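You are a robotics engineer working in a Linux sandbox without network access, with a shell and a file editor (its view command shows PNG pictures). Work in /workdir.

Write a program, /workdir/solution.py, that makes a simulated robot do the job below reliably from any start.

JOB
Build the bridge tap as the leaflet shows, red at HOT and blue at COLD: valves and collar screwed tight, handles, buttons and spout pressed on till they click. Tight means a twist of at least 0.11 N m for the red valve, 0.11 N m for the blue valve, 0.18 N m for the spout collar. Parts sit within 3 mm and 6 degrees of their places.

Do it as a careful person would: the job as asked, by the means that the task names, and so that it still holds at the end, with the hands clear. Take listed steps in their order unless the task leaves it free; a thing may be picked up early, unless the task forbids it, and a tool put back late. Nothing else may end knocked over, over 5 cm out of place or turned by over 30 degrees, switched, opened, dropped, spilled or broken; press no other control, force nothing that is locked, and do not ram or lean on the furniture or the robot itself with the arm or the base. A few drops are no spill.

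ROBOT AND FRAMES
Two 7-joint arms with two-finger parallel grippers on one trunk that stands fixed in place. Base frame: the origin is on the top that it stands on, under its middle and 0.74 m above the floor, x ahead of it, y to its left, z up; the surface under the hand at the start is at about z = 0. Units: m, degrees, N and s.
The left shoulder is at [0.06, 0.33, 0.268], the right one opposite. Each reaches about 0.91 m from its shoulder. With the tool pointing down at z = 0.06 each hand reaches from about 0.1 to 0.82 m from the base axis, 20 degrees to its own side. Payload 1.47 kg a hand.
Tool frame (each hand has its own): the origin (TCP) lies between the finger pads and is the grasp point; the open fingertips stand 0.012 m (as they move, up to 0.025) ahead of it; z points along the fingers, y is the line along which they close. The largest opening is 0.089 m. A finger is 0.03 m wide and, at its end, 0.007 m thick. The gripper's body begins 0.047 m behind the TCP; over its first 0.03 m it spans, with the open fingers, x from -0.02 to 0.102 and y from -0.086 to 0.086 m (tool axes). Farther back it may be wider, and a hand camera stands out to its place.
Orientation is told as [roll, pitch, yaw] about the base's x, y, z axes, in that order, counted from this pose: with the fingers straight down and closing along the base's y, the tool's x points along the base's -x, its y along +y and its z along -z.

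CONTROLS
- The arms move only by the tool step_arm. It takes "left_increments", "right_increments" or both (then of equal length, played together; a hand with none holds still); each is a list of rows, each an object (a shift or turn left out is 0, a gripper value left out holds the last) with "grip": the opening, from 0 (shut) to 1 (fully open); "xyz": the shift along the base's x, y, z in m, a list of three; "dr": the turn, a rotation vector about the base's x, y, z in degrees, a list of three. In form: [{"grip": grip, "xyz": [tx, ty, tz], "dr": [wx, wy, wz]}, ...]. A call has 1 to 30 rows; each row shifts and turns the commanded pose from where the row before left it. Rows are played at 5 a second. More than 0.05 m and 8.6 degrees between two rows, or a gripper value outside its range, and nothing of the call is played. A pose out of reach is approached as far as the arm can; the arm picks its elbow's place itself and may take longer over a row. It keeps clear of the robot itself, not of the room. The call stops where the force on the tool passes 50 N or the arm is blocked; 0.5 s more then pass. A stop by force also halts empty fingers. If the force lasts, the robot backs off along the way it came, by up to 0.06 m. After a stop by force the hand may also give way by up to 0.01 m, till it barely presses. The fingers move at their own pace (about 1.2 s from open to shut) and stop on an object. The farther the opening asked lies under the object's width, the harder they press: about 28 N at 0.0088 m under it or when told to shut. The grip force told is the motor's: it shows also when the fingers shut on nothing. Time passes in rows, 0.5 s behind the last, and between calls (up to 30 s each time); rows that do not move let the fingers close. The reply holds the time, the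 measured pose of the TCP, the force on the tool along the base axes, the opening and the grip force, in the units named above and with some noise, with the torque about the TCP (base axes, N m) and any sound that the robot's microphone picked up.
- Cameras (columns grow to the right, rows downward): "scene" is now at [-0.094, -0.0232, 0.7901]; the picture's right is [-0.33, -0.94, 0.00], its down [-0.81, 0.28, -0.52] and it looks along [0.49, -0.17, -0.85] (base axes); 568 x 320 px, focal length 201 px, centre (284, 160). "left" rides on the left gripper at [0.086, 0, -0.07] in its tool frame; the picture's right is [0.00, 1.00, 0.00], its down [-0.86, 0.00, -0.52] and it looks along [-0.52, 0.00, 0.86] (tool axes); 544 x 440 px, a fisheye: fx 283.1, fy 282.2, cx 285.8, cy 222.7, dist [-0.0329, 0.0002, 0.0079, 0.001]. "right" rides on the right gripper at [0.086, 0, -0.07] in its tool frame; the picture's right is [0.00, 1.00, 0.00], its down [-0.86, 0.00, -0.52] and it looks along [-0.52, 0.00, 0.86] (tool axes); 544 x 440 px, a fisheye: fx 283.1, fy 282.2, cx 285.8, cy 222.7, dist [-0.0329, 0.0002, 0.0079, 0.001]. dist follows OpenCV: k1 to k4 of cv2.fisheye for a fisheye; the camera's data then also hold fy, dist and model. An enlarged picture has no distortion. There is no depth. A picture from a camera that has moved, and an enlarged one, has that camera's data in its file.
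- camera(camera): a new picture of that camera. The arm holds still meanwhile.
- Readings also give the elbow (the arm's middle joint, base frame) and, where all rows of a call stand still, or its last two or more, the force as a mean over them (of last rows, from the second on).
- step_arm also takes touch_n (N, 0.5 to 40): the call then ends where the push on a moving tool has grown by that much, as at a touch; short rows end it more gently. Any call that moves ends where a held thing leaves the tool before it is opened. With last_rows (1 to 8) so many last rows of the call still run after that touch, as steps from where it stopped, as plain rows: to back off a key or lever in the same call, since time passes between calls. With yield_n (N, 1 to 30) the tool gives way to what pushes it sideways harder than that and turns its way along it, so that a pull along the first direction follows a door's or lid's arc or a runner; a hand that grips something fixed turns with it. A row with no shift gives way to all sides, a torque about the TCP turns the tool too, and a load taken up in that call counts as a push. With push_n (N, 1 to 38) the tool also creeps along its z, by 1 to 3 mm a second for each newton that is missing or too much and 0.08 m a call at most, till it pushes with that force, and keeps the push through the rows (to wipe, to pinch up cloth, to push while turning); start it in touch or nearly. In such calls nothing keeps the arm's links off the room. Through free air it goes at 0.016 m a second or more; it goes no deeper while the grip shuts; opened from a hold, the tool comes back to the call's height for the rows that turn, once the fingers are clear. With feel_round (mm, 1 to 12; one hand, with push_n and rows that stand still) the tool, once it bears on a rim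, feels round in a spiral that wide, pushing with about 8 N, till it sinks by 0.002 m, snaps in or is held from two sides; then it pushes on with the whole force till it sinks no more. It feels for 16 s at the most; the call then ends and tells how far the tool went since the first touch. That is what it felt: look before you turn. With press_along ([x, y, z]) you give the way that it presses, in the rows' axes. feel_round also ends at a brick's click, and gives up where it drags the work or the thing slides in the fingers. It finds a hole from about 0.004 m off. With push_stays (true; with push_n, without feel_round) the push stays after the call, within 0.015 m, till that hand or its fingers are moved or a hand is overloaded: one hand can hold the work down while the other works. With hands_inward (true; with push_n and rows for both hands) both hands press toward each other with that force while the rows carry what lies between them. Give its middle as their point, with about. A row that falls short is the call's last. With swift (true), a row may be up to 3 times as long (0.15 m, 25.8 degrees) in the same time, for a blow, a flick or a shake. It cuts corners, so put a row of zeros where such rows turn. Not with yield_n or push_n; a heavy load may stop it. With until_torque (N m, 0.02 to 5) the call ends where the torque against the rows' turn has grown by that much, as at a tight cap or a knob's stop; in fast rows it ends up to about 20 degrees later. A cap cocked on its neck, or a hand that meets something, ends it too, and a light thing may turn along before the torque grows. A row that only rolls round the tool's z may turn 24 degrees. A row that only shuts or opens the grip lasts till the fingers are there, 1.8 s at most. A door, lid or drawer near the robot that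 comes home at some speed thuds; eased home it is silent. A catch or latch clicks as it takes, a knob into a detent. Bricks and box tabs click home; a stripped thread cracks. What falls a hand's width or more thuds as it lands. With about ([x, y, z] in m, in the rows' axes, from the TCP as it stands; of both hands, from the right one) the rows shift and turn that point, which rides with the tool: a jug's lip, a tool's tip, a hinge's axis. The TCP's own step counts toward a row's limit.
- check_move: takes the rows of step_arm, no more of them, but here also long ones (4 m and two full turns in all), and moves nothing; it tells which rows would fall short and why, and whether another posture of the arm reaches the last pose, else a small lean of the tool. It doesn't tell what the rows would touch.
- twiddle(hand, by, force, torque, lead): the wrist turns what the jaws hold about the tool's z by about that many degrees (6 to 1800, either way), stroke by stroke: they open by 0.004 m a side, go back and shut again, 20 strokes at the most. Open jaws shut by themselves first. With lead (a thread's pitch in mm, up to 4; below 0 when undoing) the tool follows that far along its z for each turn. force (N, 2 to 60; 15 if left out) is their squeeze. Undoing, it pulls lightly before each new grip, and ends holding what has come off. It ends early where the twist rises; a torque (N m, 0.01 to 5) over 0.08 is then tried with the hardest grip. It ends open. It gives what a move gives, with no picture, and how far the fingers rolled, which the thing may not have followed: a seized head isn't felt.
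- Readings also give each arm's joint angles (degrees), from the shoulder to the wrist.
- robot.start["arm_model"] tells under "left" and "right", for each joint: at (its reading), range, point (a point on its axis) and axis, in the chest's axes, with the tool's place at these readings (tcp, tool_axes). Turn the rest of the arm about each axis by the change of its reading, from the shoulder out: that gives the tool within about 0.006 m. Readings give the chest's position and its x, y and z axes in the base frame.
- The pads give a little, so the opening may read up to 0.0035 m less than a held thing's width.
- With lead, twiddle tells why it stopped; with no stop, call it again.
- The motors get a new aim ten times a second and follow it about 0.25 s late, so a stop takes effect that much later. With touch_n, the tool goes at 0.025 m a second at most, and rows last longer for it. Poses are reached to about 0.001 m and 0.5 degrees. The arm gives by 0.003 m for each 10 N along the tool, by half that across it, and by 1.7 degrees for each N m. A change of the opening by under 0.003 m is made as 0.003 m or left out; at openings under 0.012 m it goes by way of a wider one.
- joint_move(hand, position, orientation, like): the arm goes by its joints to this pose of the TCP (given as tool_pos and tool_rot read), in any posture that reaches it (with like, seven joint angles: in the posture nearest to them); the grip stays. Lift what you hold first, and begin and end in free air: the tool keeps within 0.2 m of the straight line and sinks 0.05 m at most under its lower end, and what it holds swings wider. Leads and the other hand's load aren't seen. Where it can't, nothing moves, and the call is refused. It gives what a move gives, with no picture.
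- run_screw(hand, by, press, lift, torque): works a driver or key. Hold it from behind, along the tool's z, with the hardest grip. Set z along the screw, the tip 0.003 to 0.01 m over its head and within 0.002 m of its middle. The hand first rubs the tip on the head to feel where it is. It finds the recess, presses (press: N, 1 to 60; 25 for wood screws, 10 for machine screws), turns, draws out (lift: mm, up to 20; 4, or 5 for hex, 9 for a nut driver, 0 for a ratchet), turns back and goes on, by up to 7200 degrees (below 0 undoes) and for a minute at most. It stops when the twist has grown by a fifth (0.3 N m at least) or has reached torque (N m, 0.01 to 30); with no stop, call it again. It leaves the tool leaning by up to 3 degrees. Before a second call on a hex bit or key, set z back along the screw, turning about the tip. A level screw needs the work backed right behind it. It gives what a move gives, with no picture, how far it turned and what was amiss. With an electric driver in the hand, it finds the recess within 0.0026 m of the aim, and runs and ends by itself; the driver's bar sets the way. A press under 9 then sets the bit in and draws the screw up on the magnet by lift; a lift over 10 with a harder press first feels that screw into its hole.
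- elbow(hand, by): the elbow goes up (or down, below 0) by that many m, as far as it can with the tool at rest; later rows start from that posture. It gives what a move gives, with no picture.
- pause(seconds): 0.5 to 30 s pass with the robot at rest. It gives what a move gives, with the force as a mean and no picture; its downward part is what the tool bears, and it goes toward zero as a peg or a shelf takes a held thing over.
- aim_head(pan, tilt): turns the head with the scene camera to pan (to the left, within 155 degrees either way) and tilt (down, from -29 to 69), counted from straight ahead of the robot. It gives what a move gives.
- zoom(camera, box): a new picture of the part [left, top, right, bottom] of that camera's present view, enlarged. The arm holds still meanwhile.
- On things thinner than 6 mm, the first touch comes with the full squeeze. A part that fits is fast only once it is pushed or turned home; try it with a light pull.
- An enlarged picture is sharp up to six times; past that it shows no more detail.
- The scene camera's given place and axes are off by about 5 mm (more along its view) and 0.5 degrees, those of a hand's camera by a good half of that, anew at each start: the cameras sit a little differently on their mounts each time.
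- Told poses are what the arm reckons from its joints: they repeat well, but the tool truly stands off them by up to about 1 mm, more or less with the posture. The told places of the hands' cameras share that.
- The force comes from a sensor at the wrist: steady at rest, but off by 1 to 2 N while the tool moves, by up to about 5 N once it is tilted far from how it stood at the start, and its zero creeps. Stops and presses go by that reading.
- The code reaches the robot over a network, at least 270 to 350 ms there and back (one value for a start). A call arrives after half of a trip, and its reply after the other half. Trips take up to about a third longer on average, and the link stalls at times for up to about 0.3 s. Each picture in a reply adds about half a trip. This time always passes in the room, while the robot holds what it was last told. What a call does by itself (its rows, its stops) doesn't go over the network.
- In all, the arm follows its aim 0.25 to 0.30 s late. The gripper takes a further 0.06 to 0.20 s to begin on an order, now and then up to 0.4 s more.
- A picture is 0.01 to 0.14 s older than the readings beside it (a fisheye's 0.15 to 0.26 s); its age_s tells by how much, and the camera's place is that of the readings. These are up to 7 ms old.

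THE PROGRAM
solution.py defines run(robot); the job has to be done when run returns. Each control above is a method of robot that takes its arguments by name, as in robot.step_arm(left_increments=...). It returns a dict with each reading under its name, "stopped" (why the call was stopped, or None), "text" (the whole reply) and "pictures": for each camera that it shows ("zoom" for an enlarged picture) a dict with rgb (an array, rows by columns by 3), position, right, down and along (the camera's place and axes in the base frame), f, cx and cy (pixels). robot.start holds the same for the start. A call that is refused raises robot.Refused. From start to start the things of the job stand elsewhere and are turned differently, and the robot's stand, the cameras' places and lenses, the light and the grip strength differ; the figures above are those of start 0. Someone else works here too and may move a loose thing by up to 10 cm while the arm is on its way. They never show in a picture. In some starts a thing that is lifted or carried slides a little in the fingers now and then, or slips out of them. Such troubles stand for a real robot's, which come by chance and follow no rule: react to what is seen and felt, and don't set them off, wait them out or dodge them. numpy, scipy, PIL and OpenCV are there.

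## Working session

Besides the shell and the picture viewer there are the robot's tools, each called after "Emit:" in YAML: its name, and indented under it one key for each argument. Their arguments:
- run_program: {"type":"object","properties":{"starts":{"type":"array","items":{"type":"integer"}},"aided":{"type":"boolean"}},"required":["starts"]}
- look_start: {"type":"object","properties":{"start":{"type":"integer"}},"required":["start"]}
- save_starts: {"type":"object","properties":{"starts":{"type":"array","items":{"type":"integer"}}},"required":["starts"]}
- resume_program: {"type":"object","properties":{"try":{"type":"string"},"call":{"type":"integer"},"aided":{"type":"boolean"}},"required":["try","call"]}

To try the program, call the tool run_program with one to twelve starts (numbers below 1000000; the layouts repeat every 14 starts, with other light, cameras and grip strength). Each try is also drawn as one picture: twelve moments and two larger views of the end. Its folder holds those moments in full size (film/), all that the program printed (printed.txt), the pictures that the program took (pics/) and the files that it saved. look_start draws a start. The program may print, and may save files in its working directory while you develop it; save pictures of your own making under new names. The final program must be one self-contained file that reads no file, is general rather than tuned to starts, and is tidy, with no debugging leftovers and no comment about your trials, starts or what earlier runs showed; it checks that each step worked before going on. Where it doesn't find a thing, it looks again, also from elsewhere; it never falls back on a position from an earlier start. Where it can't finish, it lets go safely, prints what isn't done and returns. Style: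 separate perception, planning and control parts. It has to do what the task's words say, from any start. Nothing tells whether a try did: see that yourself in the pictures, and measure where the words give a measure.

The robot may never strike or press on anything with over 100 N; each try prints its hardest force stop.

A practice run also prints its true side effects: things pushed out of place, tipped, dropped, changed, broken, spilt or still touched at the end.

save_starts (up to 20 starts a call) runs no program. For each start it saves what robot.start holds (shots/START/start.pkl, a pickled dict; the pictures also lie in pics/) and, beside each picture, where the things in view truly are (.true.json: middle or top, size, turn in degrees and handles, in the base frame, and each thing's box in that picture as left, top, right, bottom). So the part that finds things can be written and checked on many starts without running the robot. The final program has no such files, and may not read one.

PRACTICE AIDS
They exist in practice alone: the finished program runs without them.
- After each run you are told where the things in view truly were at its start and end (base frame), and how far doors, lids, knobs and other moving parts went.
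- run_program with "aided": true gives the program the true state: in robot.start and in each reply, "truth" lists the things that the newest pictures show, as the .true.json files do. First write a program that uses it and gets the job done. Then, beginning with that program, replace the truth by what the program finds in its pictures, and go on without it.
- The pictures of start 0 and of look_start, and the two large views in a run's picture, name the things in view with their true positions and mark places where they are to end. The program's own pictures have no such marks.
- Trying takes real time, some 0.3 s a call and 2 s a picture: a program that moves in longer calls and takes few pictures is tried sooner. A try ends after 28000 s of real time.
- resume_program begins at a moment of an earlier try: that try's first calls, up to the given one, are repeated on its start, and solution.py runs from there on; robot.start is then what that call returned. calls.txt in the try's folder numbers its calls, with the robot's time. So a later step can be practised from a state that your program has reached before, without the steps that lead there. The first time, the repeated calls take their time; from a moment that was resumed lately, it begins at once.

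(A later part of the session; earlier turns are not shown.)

```bash
cd /workdir && cat src/d_zfind.py src/d_zworld.py
```

```text
def grown(mask, pixels):
    return cv2.dilate(mask, np.ones((2 * int(pixels + 0.5) + 1,) * 2, np.uint8)) > 0


class Evidence:
    """What a view shows of each colour that neither the table nor the things known so far account for."""

    def __init__(self, view, table, things=()):
        self.view, self.things, self.explained = view, [], view.likeness[..., 0].copy()
        top = Shape([Prism(rectangle(*np.outer(table.half - 0.015, (-1, 1)).ravel() / MM), -1, 0)], 1)
        self.open = ~view.blind & (silhouette(view, top, table.place) > 0)
        self.open[[0, -1]] = self.open[:, [0, -1]] = False
        for shape, place in view.screens:
            self.open &= ~grown(silhouette(view, shape, place), 0.001 * view.scale(place[:3, 3]))
        self.gains = view.likeness - self.explained[..., None]
        self.gains[~self.open] = 0
        for thing in things:
            self.add(thing)

    def add(self, thing):
        """Accounts for a thing. Others may stand before its wooden parts, or be hidden behind it."""
        view, shape = self.view, thing.kind.shape
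        for colour in shape.colours:
            mask = silhouette(view, shape, thing.place, colour=colour)
            at = np.nonzero(grown(mask, (0.0015 + 0.015 * shape.radius) * view.scale(thing.middle)) & self.open)
            likeness = view.likeness[at]
            own = np.sqrt(likeness[:, COLOURS.index(colour)]) if colour == "wood" else 1
            self.explained[at] = np.maximum(self.explained[at], own)
            self.gains[at] = np.maximum(likeness - self.explained[at][:, None], 0)
        self.things.append(thing)

    def gain(self, points, colours, shifts=np.zeros(3)):
        """How much better these colours would explain the picture at these points, moved by each of the shifts."""
        view = self.view
        lens = view.camera[:3, :3] @ np.array([[view.f, 0, 0], [0, view.f, 0], [*(view.centre + 0.5), 1]])
        a, b = np.float32((points - view.eye) @ lens), np.float32(shifts @ lens)[..., None, :]
        depth = np.maximum(a[..., 2] + b[..., 2], 0.005)
        column, row = (np.clip((a[..., k] + b[..., k]) / depth, 0, view.size[k] - 1).astype(np.int32) for k in (0, 1))
        return np.float32(self.gains.ravel()[(row * view.size[0] + column) * len(COLOURS) + colours])

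    def near(self, points, kind):
        """Which points appear close to unexplained pixels of a kind's main colour."""
        view, colour = self.view, np.bincount(kind.shape.skin[2]).argmax()
        step = 1 + int(0.0015 * view.f / view.eye[2])
        blur = 1 + int(kind.shape.radius * view.f / view.eye[2] / step)
        news = cv2.blur(np.maximum(np.float32(self.gains[::step, ::step, colour]), 0), (blur, blur))
        pixels = view.project(points)
        return view.shows(pixels) & (view.read(news, np.minimum(pixels / step, np.array(news.shape[::-1]) - 1)) > 0.08)


def floor_under(points, kind, upright, things):
    """The height at which a thing of a kind would rest at each of these points."""
    floor = np.zeros(len(points))
    for thing in things:
        top = thing.kind.shape.pieces[0]
        if top.colour == "wood" and kind.holds:
            over = top.holds(apply(inverse(thing.place), points * (1, 1, 0) + UP * top.high / 2), 0)
            floor[over] = thing.kind.hole[2] if upright and kind.bed is thing.kind else top.high
    return floor


def settled(shape, T, floor):
    """A pose moved up or down till the shape rests at a height."""
    return raised(T, floor - (shape.cloud @ T[2, :3]).min() - T[2, 3])


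def shown(view, shape, T, stride):
    """The surface samples of a shape that face a view, their colours, and the areas that they present to it."""
    points, normals, colours, area = shape.skin
    points, eye = points[::stride], apply(inverse(T), view.eye)
    nearness = np.linalg.norm(eye - shape.middle) / np.linalg.norm(eye - points, axis=1)
    areas = (unit(eye - points) * normals[::stride]).sum(1) * nearness ** 2 * area * stride
    index = np.flatnonzero(areas > 0)
    index = index[~shape.hides(points[index], eye)]
    return points[index], colours[::stride][index], areas[index]


def spacing_of(kind):
    """How closely the table is searched for a kind of thing."""
    return float(np.clip(kind.shape.radius / 12, 0.004, 0.02))


def sharpened(evidences, thing):
    """A thing slid and turned a little, to where it explains most."""
    shape, T = thing.kind.shape, thing.place
    pivot, swings = pose(shape.middle), (0, -1, 1, -2, 2) if abs(T[2, 2]) < 0.7 or thing.kind.period else (0,)
    steps = np.array(list(itertools.product(range(-2, 3), range(-2, 3), [0], [0], [0], swings)), float)
    steps[:, 5] *= 1.5 / shape.radius
    for size in (0.7, 0.35, 0.18):
        poses, gains = nudged(T @ pivot, steps * size * spacing_of(thing.kind)) @ inverse(pivot), 0
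        for evidence in evidences:
            points, colours, areas = shown(evidence.view, shape, T, 1)
            gains = gains + evidence.gain(apply(poses, points), colours) @ areas
        T = poses[gains.argmax()]
    return Thing(thing.kind, T)


def holes_for(kind, things):
    """The places where a thing of a kind can stand in one of these things."""
    holes = [apply(thing.place @ turned(UP, turn), thing.kind.hole)
             for thing in things if thing.kind is kind.bed for turn in (0, 180)]
    return np.reshape(holes, (-1, 3))


def sightings(evidences, kind, rests, table, bases):
    """Rough poses at which a thing of a kind would explain much, each with the area that it would."""
    points, normals, colours, area = kind.shape.skin
    spacing, found = spacing_of(kind), []
    grid = table.cells(spacing)
    for tilt, roll in rests:
        rest = spin((0, 1, 0), tilt) @ spin(UP, roll)
        rest = settled(kind.shape, pose(-rest @ kind.shape.middle * (tilt != 0), rest), 0)
        cells = grid + UP * floor_under(grid, kind, False, bases)[:, None]
        if kind.bed and tilt == 0:
            cells = np.vstack([holes_for(kind, bases), cells[:0 if kind is SPOUT else None]])
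        middles = cells + UP * apply(rest, kind.shape.middle)[2]
        cells = cells[np.any([evidence.near(middles, kind) for evidence in evidences], axis=0)]
        period, turn = 360 if tilt % 180 else kind.period, np.degrees(1.3 * spacing / kind.shape.radius) + 5
        poses = [turned(UP, yaw) @ rest for yaw in np.linspace(0, period, max(1, round(period / turn)), endpoint=False)]
        some = np.flatnonzero(normals @ rest[2, :3] > -0.4)[::9]
        gains, whole = np.zeros((2, len(poses), len(cells)))
        for evidence in evidences:
            sight = np.float32(unit(evidence.view.eye - cells) * area * 9)
            for k, T in enumerate(poses):
                facing = np.maximum(sight @ np.float32(T[:3, :3] @ normals[some].T), 0)
                gains[k] += (evidence.gain(apply(T, points[some]), colours[some], cells) * facing).sum(1)
                whole[k] = np.maximum(whole[k], facing.sum(1))
        gains[gains < (0.1 if usual(Thing(kind, rest)) else 0.3) * whole] = 0
        for _ in range(8):
            if gains.max(initial=0) > 0:
                k, cell = np.unravel_index(gains.argmax(), gains.shape)
                found.append((gains[k, cell], Thing(kind, shifted(poses[k], cells[cell]))))
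                gains[:, np.linalg.norm(cells - cells[cell], axis=1) < min(0.6 * kind.shape.radius, 0.05)] = 0
    return sorted(found, key=lambda sighting: -sighting[0])


def resting(thing, T, floor):
    """The place function for a thing that rests at a height and may slide, turn and rock."""
    kind, axis = thing.kind, T[:3, 2]
    lying = abs(axis[2]) < 0.7
    turns = [UP * np.degrees(0.003 / kind.shape.radius)] if lying or kind.period else []
    if lying and kind is not SPOUT:
        turns += [unit(np.cross(UP, axis)) * 4] + [axis * 15] * (kind.period > 0)
    elif kind.bed and not lying:
        turns += [(1.5, 0, 0), (0, 1.5, 0)]
    place, count = freed(T, np.eye(3)[:2] * 0.003, turns, kind.shape.middle)
    return (lambda numbers: settled(kind.shape, place(numbers), floor)), count


def refined(views, thing, others, slacks=()):
    """A thing moved from a rough pose to where its edges are in the views, after a search as wide as each slack."""
    shape, T, screens = thing.kind.shape, thing.place, [other.screen for other in others]
    floor = floor_under(T[None, :3, 3], thing.kind, T[2, 2] > 0.7, others)[0]
    for slack in slacks:
        offsets = np.linspace(-slack, slack, 11)
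        steps = np.array(list(itertools.product(offsets, offsets, [0], [0], [0], offsets / shape.radius)))
        T = best_supported([Trace(view, shape, T, screens, most=100) for view in views], nudged(T, steps), slack / 8)
    for reaches in ((0.004, 0.003, 0.002), (0.002, 0.0012, 0.0008)):
        traces = [Trace(view, shape, T, screens, most=150) for view in views]
        T = fit(traces, *resting(thing, T, floor), reaches)[0]
    return Thing(thing.kind, T)


def propped(thing, others):
    """Whether a thing can stay as it is: the spout stands only in a hole of its block."""
    misses = np.linalg.norm(holes_for(thing.kind, others) - thing.place[:3, 3], axis=1)
    return thing.kind is not SPOUT or thing.place[2, 2] < 0.7 or misses.min(initial=1) < 0.01


@dataclass
class Rating:
    """How a view bears out a thing.

    seen is the share of it in sight, colour and edges tell how well these agree, clear is the share
    of its surroundings that is accounted for, and news the share of it that nothing else explains.
    """
    seen: float = 0.0
    colour: float = 0.0
    edges: float = 0.0
    clear: float = 0.0
    news: float = 0.0
    area: float = 0.0

    @property
    def good(self):
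        return (self.seen > 0.4 and self.edges > 0.38 and self.news > 0.12
                and (self.colour > 0.5 or self.colour > 0.35 and self.edges > 0.55))

    @property
    def sure(self):
        return self.good and self.seen > 0.85 and self.clear > 0.75 and self.edges > 0.45

    @property
    def merit(self):
        return self.news * self.area * self.edges ** 2 * self.clear


def rate(evidence, thing):
    view, screens = evidence.view, [other.screen for other in evidence.things]
    points, colours, areas = shown(view, *thing.screen, 3)
    index, trace = unhidden(view, apply(thing.place, points), screens), Trace(view, *thing.screen, screens, most=150)
    if len(index) == 0 or len(trace) < 10:
        return Rating()
    points, colours, weights = apply(thing.place, points[index]), colours[index], areas[index]
    likeness = view.read(view.likeness, view.project(points))[np.arange(len(index)), colours]
    rim, normals = trace.drawn(thing.place)
    halo = np.vstack([rim + normals * side * 0.003 * trace.scale for side in (-1, 1)])
    mask = silhouette(view, *thing.screen)
    inside = [view.read(mask, halo + off * 0.002 * trace.scale) for off in np.vstack([np.eye(2), -np.eye(2)])]
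    halo = halo[~np.any(inside, axis=0) & view.read(evidence.open, halo)]
    return Rating(weights.sum() / areas.sum(), weights @ likeness / weights.sum(),
                  trace.support(thing.place, 0.0006).mean(),
                  np.mean(view.read(evidence.explained, halo) > 0.25) if len(halo) else 1.0,
                  weights @ evidence.gain(points, colours) / weights.sum(), weights.sum())


def usual(thing):
    """Whether a thing rests as it was set out, and not as it may after a fall."""
    return thing.place[2, 2] > 0.7 or not thing.kind.falls


def winners(evidence, guesses):
    """Lets rough guesses compete for the unexplained pixels; gives those that hold."""
    queue, won = [(0.8 * gain, thing, None) for gain, thing in guesses], []
    while queue:
        _, thing, rivals = queue.pop(max(range(len(queue)), key=lambda k: queue[k][0]))
        if rivals is None:
            points, colours, areas = shown(evidence.view, *thing.screen, 7)
            if evidence.gain(apply(thing.place, points), colours) @ areas <= 0.1 * areas.sum():
                continue
            thing = refined([evidence.view], sharpened([evidence], thing), evidence.things)
        rating = rate(evidence, thing) if propped(thing, evidence.things) else Rating()
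        if rating.good and rivals == len(won):
            thing.trust = rating.sure + rating.seen * rating.edges * rating.clear
            evidence.add(thing)
            won.append(thing)
        elif rating.good:
            queue.append((rating.merit * (1 if usual(thing) else 0.7), thing, len(won)))
    return won


def labelled(views, tap):
    """The tap's pose with its labels on the -x side, and the sign of y at HOT; 0 if they cannot be read."""
    spots = np.array(list(itertools.product(np.linspace(-7, 7, 6), np.linspace(-18, 18, 12), [0]))) * MM
    readings = []
    for T, hot in itertools.product((tap.place, tap.place @ turned(UP, 180)), (1, -1)):
        score = 0.0
        for view, (side, colour) in itertools.product(views, ((hot, "red"), (-hot, "blue"))):
            points = apply(T, spots + LABEL * (1, side, 1))
            pixels = view.project(points[unhidden(view, points, [tap.screen])])
            score += view.read(view.likeness, pixels)[:, COLOURS.index(colour)].sum() / len(spots)
        readings.append((score, T, hot))
    second, best = sorted(readings, key=lambda reading: reading[0])[-2:]
    return best[1], best[2] * (best[0] > 0.25 + 2 * second[0])


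def share_seen(view, thing, others):
    """How much of the side that a thing turns to a view is in sight."""
    points, _, areas = shown(view, *thing.screen, 7)
    index = unhidden(view, apply(thing.place, points), [other.screen for other in others if other is not thing])
    return areas[index].sum() / max(areas.sum(), 1e-9)


def overlap(a, b):
    """Whether two things cannot both be where they are thought to be."""
    return any(one.kind.shape.holds(apply(inverse(one.place) @ two.place, two.kind.shape.skin[0][::7]), 0).mean() > 0.2
               for one, two in ((a, b), (b, a)) if one.kind is not two.kind.bed)


def in_fingers(view, thing, tool):
    """A part moved to where a view shows it between the fingers, and the share of its edges that agree."""
    shape, T, (x, y, z) = thing.kind.shape, thing.place, tool[:3, :3].T
    pads = pose(apply(tool, (0, 0, fingertip(thing.kind.holds[0].width) - 0.01)))
    slides = np.array(list(itertools.product(range(-6, 7), range(-8, 9), range(-5, 6)))) * (0.0015, 0.0015, 0.06)
    poses = nudged(pads, np.c_[slides[:, :2] @ (x, z), np.outer(slides[:, 2], y)]) @ inverse(pads) @ T
    unlikely = np.linalg.norm(slides * (6, 6, 0.25), axis=1)
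    trace = Trace(view, shape, T)
    if len(trace) < 20:
        return thing, 0.0
    T = best_supported([trace], poses, 0.0006, unlikely * len(trace))
    turns = [y * 3, x * 0.7, z * 0.7] + [T[:3, 2] * 10] * (thing.kind.period == 60)
    for reaches in ((0.002, 0.0012), (0.0012, 0.0008, 0.0005)):
        place = freed(T, (x * 0.002, y * 0.0005, z * 0.002), turns, apply(inverse(T), pads[:3, 3]))
        T, share = fit([Trace(view, shape, T)], *place, reaches)
    return Thing(thing.kind, T), share


class World:
    """What is known of the table and of the things on it.

    loose holds the blocks and the parts that lie about, mounted the parts on the tap by their seats,
    and fallen the kinds that may not be standing as they were set out.
    """

    def __init__(self, table):
        self.table, self.tap, self.leaflet, self.hot = table, None, None, 0
        self.loose, self.mounted, self.fallen = [], {}, set()

    @property
    def built(self):
        return [self.tap, *self.mounted.values()] if self.tap else []

    @property
    def fixed(self):
        return self.built + ([self.leaflet] if self.leaflet else [])

    @property
    def things(self):
        return self.fixed + self.loose

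    def blocks(self, without=None):
        likely = [thing for thing in self.loose if thing.trust > 0.3 or thing.kind is SPOUT]
        return self.table.blocks() + blocks_of(thing for thing in self.fixed + likely if thing is not without)

    def needed(self, kind):
        """How many things of a kind are not on the tap yet."""
        return kind.count - sum(seat.kind is kind for seat in self.mounted)

    def known(self, kind):
        """The loose things of a kind, the most trusted first."""
        return sorted((thing for thing in self.loose if thing.kind is kind), key=lambda thing: -thing.trust)

    def missing(self):
        return [kind for kind in BLOCKS + PARTS if len(self.known(kind)) < self.needed(kind)]

    def forget(self, thing):
        self.loose = [other for other in self.loose if other is not thing]

    def seat_pose(self, seat, height):
        """The pose of a part on its seat, turned as on the leaflet, with its foot at a height."""
        return self.tap.place @ pose((0, seat.side * self.hot * PILLAR_SPACING, height), spin(UP, 180))

    def learn_ground(self, view):
        """Tells a view the tone of the table; false if it shows too little of it."""
        cells = self.table.cells(np.clip(view.eye[2] / 30, 0.005, 0.02))
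        cells = cells[view.sees(view.project(cells))]
        cells = cells[::1 + len(cells) // 1000]
        cells = cells[unhidden(view, cells, [thing.screen for thing in self.things])]
        if len(cells) >= 15:
            view.ground = view.commonest_tone(view.project(cells))
        return view.ground is not None

    def find_fixtures(self, views):
        """Looks for the tap and the leaflet in several views at once."""
        evidences, found = [Evidence(view, self.table) for view in views], []

        def merit(thing):
            ratings = [rate(evidence, thing) for evidence in evidences]
            return sum(rating.merit for rating in ratings if rating.seen > 0.3 and rating.edges > 0.35)

        for kind, slacks in ((TAP, (0.012,)), (LEAFLET, (0.04, 0.012))):
            guesses = sightings(evidences, kind, kind.rests, self.table, [])[:4]
            things = [refined(views, sharpened(evidences, guess), found, slacks) for _, guess in guesses]
            best = max(things, key=merit, default=None)
            if best is None or merit(best) <= 0:
                return
            found.append(best)
            for evidence in evidences:
                evidence.add(best)
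        self.tap, self.leaflet = found
        self.read_labels(views)

    def read_labels(self, views):
        self.tap.place, self.hot = labelled(views, self.tap)

    def update(self, view):
        """Takes in what a view shows of the loose things; gives those that it bears out."""
        if not self.learn_ground(view):
            return []
        evidence, kept, guesses = Evidence(view, self.table, self.fixed), [], []
        for thing in self.loose:
            seen = share_seen(view, thing, self.things)
            if seen > 0.75:
                guesses.append(thing)
            elif seen < 0.3 or not 0 < rate(evidence, thing).colour < 0.3:
                kept.append(thing)
        for thing in kept:
            if thing.trust > 1 or thing.kind in BLOCKS:
                evidence.add(thing)
        won = []
        for kinds in (BLOCKS, PARTS):
            found = [(np.inf, thing) for thing in guesses if thing.kind in kinds]
            for kind in (kind for kind in kinds if self.needed(kind)):
                rests = kind.rests + (kind.falls if kind in self.fallen else ())
                found += sightings([evidence], kind, rests, self.table, evidence.things)
            won += winners(evidence, found)
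        won = [new for new in won if not any(old.trust > new.trust and overlap(old, new) for old in kept)]
        faint = [old for old in guesses if old.trust > 0.6 and rate(evidence, old).news > 0.25]
        kept += [Thing(old.kind, old.place, old.trust - 0.6) for old in faint]
        self.loose = won + [old for old in kept if not any(overlap(old, new) for new in won)]
        return won

    def align(self, view, seat, screens=()):
        """Moves the tap, and what is on it, to where a close view of a seat shows it.

        Gives by how much higher it seems in this view, and the share of its edges that agree.
        """
        frame, screens = self.seat_pose(seat, seat.mouth), [thing.screen for thing in self.things] + list(screens)
        traces = [Trace(view, *thing.screen, screens, frame, 400 if thing is self.tap else 150) for thing in self.built]
        traces = [trace for trace in traces if len(trace)]
        count, fits = sum(map(len, traces)), []
        if count < 25:
            return 0.0, 0.0
        for height in (-2, 0, 2):
            steps = np.array(list(itertools.product(range(-5, 6), range(-5, 6), [height], [0], [0], [0]))) * MM
            T = best_supported(traces, nudged(frame, steps), 0.0006, 10 * np.linalg.norm(steps, axis=1) * count)
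            for reaches in ((0.002, 0.0012, 0.0008), (0.0008, 0.0005), (0.0005, 0.0004)):
                T, share = fit(traces, *freed(T, np.diag((0.004, 0.004, 0.0015)), np.diag((0.2, 0.2, 0.07))), reaches)
            sharp = sum(trace.support(T, 0.0002).sum() for trace in traces) / count
            fits.append((sharp - 10 * np.linalg.norm((T - frame)[:3, 3]), share, T))
        _, share, T = max(fits, key=lambda found: found[0])
        if share <= 0.4:
            return 0.0, share
        pivot, step = pose(frame[:3, 3]), difference(T, frame)
        motion = nudged(pivot, step * (1, 1, 0, 0, 0, 1)) @ inverse(pivot)
        for thing in self.built:
            thing.place = motion @ thing.place
        return step[2], share

    def on_seat(self, view, seat, rise):
        """The part as a close view shows it on its seat, upright or askew; None if it is not seen there."""
        leans = [np.radians(lean) * level(way) for lean in (9, 18, 27) for way in range(0, 360, 30)]
        thing, support = self.best_on_seat(view, seat, rise, [np.zeros(3)])
        bare = self.bareness(view, seat, rise)
        if max(support, bare) < 0.5:
            askew, better = self.best_on_seat(view, seat, rise, leans)
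            if better > max(support + 0.1, 0.42):
                thing, support = askew, better
        return thing if support > np.clip(bare, 0.3, 0.55) else None

    def bareness(self, view, seat, rise):
        """How well a view bears out the edges of the tap that a part on its seat would hide."""
        screens = [(thing.kind.shape, raised(thing.place, rise)) for thing in self.built]
        place, support = self.seat_pose(seat, seat.rest + rise), []
        for screen in screens:
            trace = Trace(view, *screen, screens, place, most=2000)
            trace.keep(seat.kind.shape.hides(trace.points, apply(inverse(place), view.eye)))
            support += list(trace.support(place, 0.0006)) if len(trace) else []
        return np.mean(support) if len(support) >= 10 else 0.0

    def best_on_seat(self, view, seat, rise, leans):
        shape, period, screens = seat.kind.shape, seat.kind.period, [thing.screen for thing in self.built]
        mouth, best = self.seat_pose(seat, seat.mouth + rise), (0.0, self.seat_pose(seat, seat.rest))
        turns = range(0, period, 15) if period < 360 else range(-45, 46, 15)
        slides = np.arange(-3, 4) * MM
        twists = np.radians(np.arange(-6, 7, 6 if period < 360 else 2) if period else [0])
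        depths = np.arange(seat.mouth - seat.home, -0.004, -0.006)
        for lean, turn, depth in itertools.product(leans, turns or [0], depths):
            T = nudged(mouth, np.r_[0, 0, 0, lean]) @ pose(-UP * depth, spin(UP, turn))
            trace = Trace(view, shape, T, screens, most=150)
            if len(trace) >= 10:
                poses = nudged(T, np.array([np.outer(step, T[:3, 2]).ravel() for step in itertools.product(slides, twists)]))
                support = trace.support(poses, 0.0006).mean(1)
                best = max(best, (support.max(), poses[support.argmax()]), key=lambda found: found[0])
        T, slack = best[1], 1 if len(leans) == 1 else 4
        for _ in range(2):
            trace = Trace(view, shape, T, screens)
            place = freed(T, np.diag((0.0003 * slack, 0.0003 * slack, 0.002)),
                          [(slack, 0, 0), (0, slack, 0)] + [UP * 3] * (period > 0))
            T = fit([trace], *place, (0.0015, 0.001, 0.0006))[0]
        return Thing(seat.kind, raised(T, -rise)), float(trace.support(T, 0.0006).mean()) if len(trace) else 0.0
```

```bash
cd /workdir && cat src/e_arm.py src/f_plan.py
```

```text
# ======================================================================
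# PLANNING
# ======================================================================

MOST_LEAN_BACK = 68
# Postures with the arm in an upright plane and the tool pointing down, high over the table.
# The last one is tucked in so far that the arm can swing past the mast.
POISED = np.array([(0, -38, 0, 122, 0, 94, 0), (0, -15, 0, 105, 0, 88, 0), (0, -52, 0, 110, 0, 112, 0)], float)


def screws(points, axes, degrees):
    """The motions (n x 7 x 4 x 4) that turn by these angles about the joints' axes."""
    R = Rotation.from_rotvec((axes * np.radians(degrees)[..., None]).reshape(-1, 3)).as_matrix()
    T = np.tile(np.eye(4), degrees.shape + (1, 1))
    T[..., :3, :3] = R.reshape(degrees.shape + (3, 3))
    T[..., :3, 3] = points - (T[..., :3, :3] @ points[..., None])[..., 0]
    return T


class Arm:
    """The kinematics of one arm. A posture is a row of seven joint angles in degrees."""

    def __init__(self, model, chest):
        self.points = apply(chest, model["point"])
        self.axes = unit(np.array(model["axis"]) @ chest[:3, :3].T)
        self.home = chest @ pose(model["tcp"], axes_from(model["tool_axes"][2], model["tool_axes"][0]))
        back = self.frames(-np.array([model["at"]]))[0]
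        self.points = np.array([apply(T, p) for T, p in zip(back, self.points)])
        self.axes = np.array([T[:3, :3] @ a for T, a in zip(back, self.axes)])
        self.home = back[7] @ self.home
        self.low, self.high = np.array(model["range"]).T
        self.low[1] = max(self.low[1], -MOST_LEAN_BACK)
        self.shoulder = self.points[0]
        self.sense, self.roll = np.sign(self.axes[0, 2]), np.sign(self.axes[6] @ self.home[:3, 2])
        mirror = (1, -np.sign(self.shoulder[1]), 1)
        links = [(link, beads(np.multiply(a, mirror), np.multiply(b, mirror), r)) for link, a, b, r in LINK_COVER]
        self.link = np.concatenate([np.full(len(spheres), link) for link, spheres in links])
        self.cover = np.vstack([spheres for _, spheres in links]) + np.r_[self.shoulder, 0]

    def frames(self, Q):
        """For each posture, the motion of each link away from the all-zero posture."""
        steps = screws(self.points, self.axes, np.asarray(Q, float))
        F = [np.tile(np.eye(4), (len(Q), 1, 1))]
        for k in range(7):
            F.append(F[-1] @ steps[:, k])
        return np.stack(F, 1)

    def tool(self, Q):
        return self.frames(Q)[:, 7] @ self.home

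    def slack(self, Q):
        """How far the joint nearest to one of its limits is from it."""
        return np.minimum(Q - self.low, self.high - Q).min(-1)

    def strain(self, Q):
        """A measure of how awkward postures are: near a limit or a dead point, or far from elbow-up."""
        ease = np.linalg.svd(self.jacobian(Q)[1], compute_uv=False)[:, -1]
        return (np.maximum(1 - self.slack(Q) / 30, 0) ** 2 * 2 + np.maximum(1 - ease / 0.08, 0) ** 2 * 4
                + (Q[:, 2] / 80) ** 2 + (Q[:, 4] / 240) ** 2)

    def spheres(self, posture, gap):
        """The cover of the whole arm and its gripper."""
        F, hand = self.frames([posture]), hand_cover(gap)
        hand = hand[(hand[:, 3] > 0.009) | (np.arange(len(hand)) % 4 == 0)]
        return np.vstack([place_cover(F, self.cover, self.link)[0],
                          np.c_[apply(F[0, 7] @ self.home, hand[:, :3]), hand[:, 3]]])

    def jacobian(self, Q):
        F = self.frames(Q)
        T = F[:, 7] @ self.home
        axes = (F[:, :7, :3, :3] @ self.axes[..., None])[..., 0]
        points = (F[:, :7, :3, :3] @ self.points[..., None])[..., 0] + F[:, :7, :3, 3]
        return T, np.concatenate([np.cross(axes, T[:, None, :3, 3] - points), 0.3 * axes], 2).transpose(0, 2, 1)

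    def solve(self, goals, Q, rounds=30, ease=0.0):
        """Postures near Q that put the tool at the goals, and which of them do.

        With ease, the spare freedom is used to draw the joints away from their limits.
        """
        Q = np.array(Q, float)
        goals = np.broadcast_to(goals, (len(Q), 4, 4))
        for step in range(rounds + 1):
            T, J = self.jacobian(Q)
            turn = Rotation.from_matrix(goals[:, :3, :3] @ T[:, :3, :3].transpose(0, 2, 1)).as_rotvec()
            error = np.c_[goals[:, :3, 3] - T[:, :3, 3], 0.3 * turn]
            size = np.linalg.norm(error, axis=1)
            if step == rounds or (not ease and size.max(initial=0) < 1e-4):
                return Q, size < 5e-4
            push = np.clip(self.low + 25 - Q, 0, 30) - np.clip(Q - self.high + 25, 0, 30)
            push = np.radians(push) * (ease if step < rounds - 6 else 0)
            damping = (1e-5 + 0.05 * size ** 2)[:, None, None] * np.eye(6)
            rest = error[..., None] - J @ push[..., None]
            Jt = J.transpose(0, 2, 1)
            move = np.degrees(push + (Jt @ np.linalg.solve(J @ Jt + damping, rest))[..., 0])
            Q += move / np.maximum(1, np.abs(move).max(1, keepdims=True) / 25)
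            if ease:
                Q[:, ::2] = wrap(Q[:, ::2])
                Q[:, 1::2] = np.clip(Q[:, 1::2], self.low[1::2], self.high[1::2])

    def poised(self, bearings):
        """The poised postures, turned to each of these compass angles: 3 x n x 7."""
        return POISED[:, None] + np.outer(wrap(self.sense * np.asarray(bearings)), np.eye(7)[0])

    def bearing(self, posture):
        """The compass angle of the wrist from the shoulder."""
        return heading(apply(self.frames([posture])[0, 5], self.points[5]) - self.shoulder)

    def seeds(self, goal):
        """Elbow-up postures that face the goal, to start the search from."""
        towards = heading(goal[:3, 3] - 0.2 * goal[:3, 2] - self.shoulder)
        near = apart(goal[:3, 3], self.shoulder) < 0.42
        wrists = ((0, 60), (90, 60), (-90, 60), (170, -50), (-170, -50), (0, -30))
        Q = np.array([[self.sense * (towards + swing), -35 if near else 10, -self.sense * swing,
                       150 if near else 110, roll, bend, 0]
                      for swing in (0, -50, 50) for roll, bend in wrists], float)
        T = self.tool(Q)
        twist = np.arctan2(T[:, :3, 1] @ goal[:3, 0], T[:, :3, 0] @ goal[:3, 0])
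        Q[:, 6] = np.degrees(twist) * self.roll
        Q[:, ::2] = wrap(Q[:, ::2])
        return Q


# Capsules that cover the right arm in its all-zero posture: link, both ends and radius,
# in mm from the shoulder. The left arm is its mirror image.
LINK_COVER = (
    (0, (0, 0, -250), (0, 0, -110), 52), (0, (0, 0, -275), (0, 0, -275), 66), (0, (-60, 0, -235), (-85, 0, -235), 30),
    (1, (0, 0, -100), (0, 0, -20), 51), (1, (0, -14, 0), (0, 30, 0), 53),
    (2, (0, 72, -5), (0, 72, 110), 51), (2, (0, 60, 110), (0, 0, 110), 50), (2, (0, 0, 110), (0, 0, 180), 47),
    (3, (0, 0, 180), (10, 10, 245), 46), (3, (10, 10, 245), (52, 25, 293), 47), (3, (52, 25, 293), (52, -40, 293), 49),
    (4, (52, -66, 293), (-22, -66, 372), 49), (4, (-22, -60, 372), (-22, -5, 378), 47),
    (4, (-25, 0, 378), (-25, 0, 480), 42),
    (5, (-25, -3, 480), (-25, -52, 565), 39), (5, (-25, -52, 565), (-25, -54, 640), 39),
    (6, (-25, -15, 635), (-25, 15, 635), 42), (6, (-25, 0, 640), (-101, 0, 632), 43),
    (6, (-60, 0, 662), (-60, 0, 662), 43), (6, (-101, 0, 635), (-101, 0, 745), 41))


def beads(start, end, radius, spacing=0.7):
    """Spheres (x, y, z, radius in m) along a capsule that is given in mm."""
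    count = 1 + int(np.ceil(np.linalg.norm(np.subtract(end, start)) / (radius * spacing)))
    return np.c_[np.linspace(start, end, count), np.full(count, radius)] * MM


def cover_of(shape, place):
    """Spheres around a shape that stands at this pose."""
    spheres = []
    for T, half, corner in shape.blocks:
        radius, length = np.hypot(*half[:2]) + corner, max(half[2] - corner / 2, 0)
        ends = apply(place @ T, [UP * length, -UP * length]) / MM
        spheres.append(beads(*ends, 1.12 * radius / MM, spacing=1.5))
    return np.vstack(spheres)


def finger_cover(gap):
    """Spheres that cover the ends of the fingers at an opening, in the tool frame."""
    half, tip = gap / 2 / MM, fingertip(gap) / MM
    return np.vstack([beads((x, side * (half + 3.5), tip - 3.8), (x, side * (half + 3.5), tip - 30), 4.0, spacing=1.4)
                      for side in (-1, 1) for x in (-12.5, -4, 4, 12.5)])


def hand_cover(gap):
    """Spheres that cover the gripper at an opening, in the tool frame."""
    half, tip = gap / 2 / MM, fingertip(gap) / MM
    swing = np.arcsin((half - 9) / 55) + 0.4
    capsules = [((89, 0, -79), (89, 0, -79), 23), ((75, 0, -90), (40, 0, -115), 10),
                ((-46, 0, -82), (-46, 0, -98), 22), ((0, -14, -112), (0, 14, -112), 38),
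                ((0, -42, -146), (0, 42, -146), 15), ((0, -18, -82), (0, 18, -82), 33),
                ((0, -26, -62), (0, 26, -62), 23)]
    for side in (-1, 1):
        knee = (0, side * (35 + 44 * np.sin(swing)), -91 + 44 * np.cos(swing))
        capsules += [((0, side * (half + 6), tip - 19), (0, side * (half + 10), tip - 44), 9.5),
                     ((0, side * (half + 12), tip - 48), knee, 14), (knee, (0, side * 35, -91), 13)]
    return np.vstack([beads(*capsule, spacing=1.4) for capsule in capsules] + [finger_cover(gap)])


def carried(spheres, poses):
    """The spheres (n x m x 4) at each of n poses."""
    moved = np.tile(spheres, (len(poses), 1, 1))
    moved[..., :3] = apply(poses, spheres[:, :3])
    return moved


def place_cover(frames, cover, link):
    """The spheres of a cover (n x m x 4) for n sets of link motions."""
    spheres = np.tile(cover, (len(frames), 1, 1))
    for k in np.unique(link):
        spheres[:, link == k] = carried(cover[link == k], frames[:, k])
    return spheres


def between(a, b):
    """For each set of spheres in a, the least distance to the spheres b (one set, or one for each)."""
    p, q = a[..., :3], np.swapaxes(b[..., :3], -1, -2)
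    squares = (p ** 2).sum(-1)[..., None] + (q ** 2).sum(-2)[..., None, :] - 2 * p @ q
    return (np.sqrt(np.abs(squares)) - a[..., 3:] - b[..., None, :, 3]).min((-1, -2))


# Roughly how far the arm's end moves for each degree of each joint.
JOINT_SWEEP = np.radians([0.55, 0.55, 0.45, 0.5, 0.25, 0.28, 0.1])
# The robot refuses to bring its own links nearer to each other than about this.
OWN_MARGIN = 0.018


class Space:
    """The free space of one arm while the other stands still. Clearances are net of safety margins.

    Elbow and hand stay above floor, for as long as it is not known what stands on the table.
    """

    def __init__(self, arm, other, blocks, gap, load=None, floor=-1.0):
        self.arm, self.obstacles, self.other, self.floor = arm, Obstacles(blocks + MAST.blocks), other, floor
        self.gap, self.hand = gap, hand_cover(gap) if load is None else np.vstack([hand_cover(gap), load])
        self.hand_margin = np.where(self.hand[:, 2] > -0.035, 0.001, 0.004)
        self.link = np.r_[arm.link, np.full(len(self.hand), 7)]
        self.cover = np.vstack([arm.cover, np.c_[apply(arm.home, self.hand[:, :3]), self.hand[:, 3]]])
        self.margin = np.r_[np.full(len(arm.link), 0.01), self.hand_margin]
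        self.bulky = (self.cover[:, 3] > 0.009) | (np.arange(len(self.link)) % 4 == 0)

    def hand_clearance(self, tools):
        """The clearance of the gripper alone at these tool poses."""
        fixed, rooms = np.vstack([self.other, self.arm.cover[self.arm.link == 0]]), []
        for batch in np.array_split(tools, 1 + len(tools) // 200):
            spheres = carried(self.hand, batch)
            rooms.append(np.minimum((self.obstacles.clearance(spheres) - self.hand_margin).min(1),
                                    between(spheres[:, self.bulky[len(self.arm.link):]], fixed) - OWN_MARGIN))
        return np.concatenate(rooms)

    def within_reach(self, tools):
        return np.linalg.norm(tools[..., :3, 3] - 0.25 * tools[..., :3, 2] - self.arm.shoulder, axis=-1) < 0.76

    def clearance(self, Q):
        spheres = place_cover(self.arm.frames(Q), self.cover, self.link)
        moving = self.link >= 2
        least = (self.obstacles.clearance(spheres[:, moving]) - self.margin[moving]).min(1)
        least = np.minimum(least, between(spheres[:, moving & self.bulky], self.other) - OWN_MARGIN)
        least = np.minimum(least, (spheres[..., 2] - spheres[..., 3])[:, self.link >= 3].min(1) - self.floor)
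        for outer, inner in ((7, (0, 1, 2, 3, 4)), (6, (0, 1, 2)), (5, (0, 1)), (4, (0,))):
            a, b = spheres[:, (self.link == outer) & self.bulky], spheres[:, np.isin(self.link, inner)]
            least = np.minimum(least, between(a, b) - (OWN_MARGIN if outer >= 6 else 0.005))
        return least

    def narrowest(self, a, b, floor):
        """The least clearance on the joints' straight way between two postures, or one that is under a floor."""
        way, least = np.linspace(a, b, 2 + int(np.abs(b - a) @ JOINT_SWEEP / 0.02)), np.inf
        for k in range(min(3, len(way))):
            if least >= floor:
                least = min(least, self.clearance(way[k::3]).min())
        return least

    def stepping_stones(self, start, goal):
        """Postures that are likely to help on a way: both ends lifted or drawn back, and poised ones between them."""
        ends, stones = np.array([start, goal]), []
        for end, T in zip(ends, self.arm.tool(ends)):
            inward = unit((self.arm.shoulder - T[:3, 3]) * (1, 1, 0))
            shifts = [UP * (height - T[2, 3]) for height in (0.15, 0.25, 0.35, 0.45) if height > T[2, 3]]
            shifts += [UP * 0.05, -0.05 * T[:3, 2], 0.1 * (UP - T[:3, 2]), 0.08 * (UP + inward)]
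            postures, reached = self.arm.solve(np.array([shifted(T, shift) for shift in shifts]), [end] * len(shifts))
            stones += list(postures[reached])
        hubs = self.arm.poised(np.linspace(self.arm.bearing(start), self.arm.bearing(goal), 5))
        hubs[..., 6] = np.linspace(start[6], goal[6], 5)
        return np.vstack([*stones, *hubs, np.linspace(start, goal, 5)[1:-1]])

    def route(self, start, goal, rng):
        """Postures from start to goal between which the joints can go straight, or None.

        The way is the shortest through a net of postures. Till the net holds one, it is widened at random
        and less clearance is asked for.
        """
        nodes, new, tested = np.array([start, goal]), self.stepping_stones(start, goal), {}
        for spread, wish in ((0.05, 15), (0.08, 15), (0.04, 8), (0.12, 8), (0.03, 2), (0.08, 2), (0.2, 2), (0.1, 2)):
            nodes = np.vstack([nodes, new[(self.arm.slack(new) > 3) & (self.clearance(new) > 0)]])
            way = self.shortest(nodes, wish * MM, tested)
            if way is not None:
                return way
            parents = np.r_[(0, 1) * 8, rng.integers(len(nodes), size=20)]
            new = nodes[parents] + rng.normal(0, spread, (len(parents), 7)) / JOINT_SWEEP
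        return None

    def shortest(self, nodes, wish, tested):
        """The shortest way from the first node to the second, low links counting for more.

        It keeps as clear as is wished, or as its ends are. tested keeps the clearances of links between nodes.
        """
        low, rooms = 30 * np.maximum(0.16 - self.arm.tool(nodes)[:, 2, 3], 0), self.clearance(nodes)
        lengths = 0.1 + cdist(nodes * JOINT_SWEEP, nodes * JOINT_SWEEP, "cityblock") * (1 + np.maximum.outer(low, low))
        tightest = np.minimum.outer(rooms, rooms)
        lengths[tightest < min(wish, *rooms[:2])] = np.inf
        need = np.minimum(wish, tightest - 0.002)
        for _ in range(120):
            for a, b in (link for link, room in tested.items() if room < need[link]):
                lengths[a, b] = lengths[b, a] = np.inf
            onward, way = dijkstra(lengths, indices=1, return_predecessors=True)[1], [0]
            if onward[0] < 0:
                break
            while way[-1] != 1:
                way.append(onward[way[-1]])
            for link in zip(way, way[1:]):
                if link not in tested:
                    tested[link] = self.narrowest(*nodes[list(link)], min(need[link], 0.002))
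                if tested[link] < need[link]:
                    break
            else:
                return nodes[way]
        return None

    def postures(self, chains, now, steady=False):
        """For chains of tool poses (n x m x 4 x 4), the best posture to begin each with, and its cost.

        With steady, the last joint is to be near the middle of its range.
        """
        chains = np.asarray(chains)
        costs, best = np.full(len(chains), np.inf), np.zeros((len(chains), 7))
        live = np.flatnonzero(self.within_reach(chains).all(1)) if len(chains) else []
        if len(live):
            live = live[self.hand_clearance(chains[live].reshape(-1, 4, 4)).reshape(len(live), -1).min(1) > 0]
        if len(live) == 0:
            return best, costs
        seeds = [np.vstack([now, self.arm.seeds(chains[i, 0])]) for i in live]
        owner = np.repeat(live, len(seeds[0]))
        Q, good = self.arm.solve(chains[owner, 0], np.vstack(seeds), rounds=24, ease=0.3)
        track, owner = Q[good, None], owner[good]
        for k in range(1, chains.shape[1]):
            Q, good = self.arm.solve(chains[owner, k], track[:, -1], rounds=8)
            good &= np.abs(Q - track[:, -1])[:, :6].max(1) < 35
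            track, owner = np.concatenate([track, Q[:, None]], 1)[good], owner[good]
        good = self.arm.slack(track).min(1) > 6
        track, owner = track[good], owner[good]
        cost = self.arm.strain(track.reshape(-1, 7)).reshape(track.shape[:2]).mean(1)
        cost += np.abs(track[:, 0] - now) @ JOINT_SWEEP * 0.25 + steady * np.abs(track[:, 0, 6]) / 60
        while (cost < costs[owner] - 0.1).any():
            order = np.argsort(cost)
            order = order[cost[order] < costs[owner[order]] - 0.1]
            next_ = order[np.unique(owner[order], return_index=True)[1]]
            room = self.clearance(track[next_].reshape(-1, 7)).reshape(len(next_), -1)
            total = cost[next_] + np.where(room > 0, 20 * np.maximum(0.015 - room, 0), np.inf).mean(1)
            better = total < costs[owner[next_]]
            best[owner[next_[better]]], costs[owner[next_[better]]] = track[next_[better], 0], total[better]
            for i in next_:
                cost[(owner == owner[i]) & (np.abs(track[:, 0] - track[i, 0]).max(1) < 8)] = np.inf
        return best, costs
```

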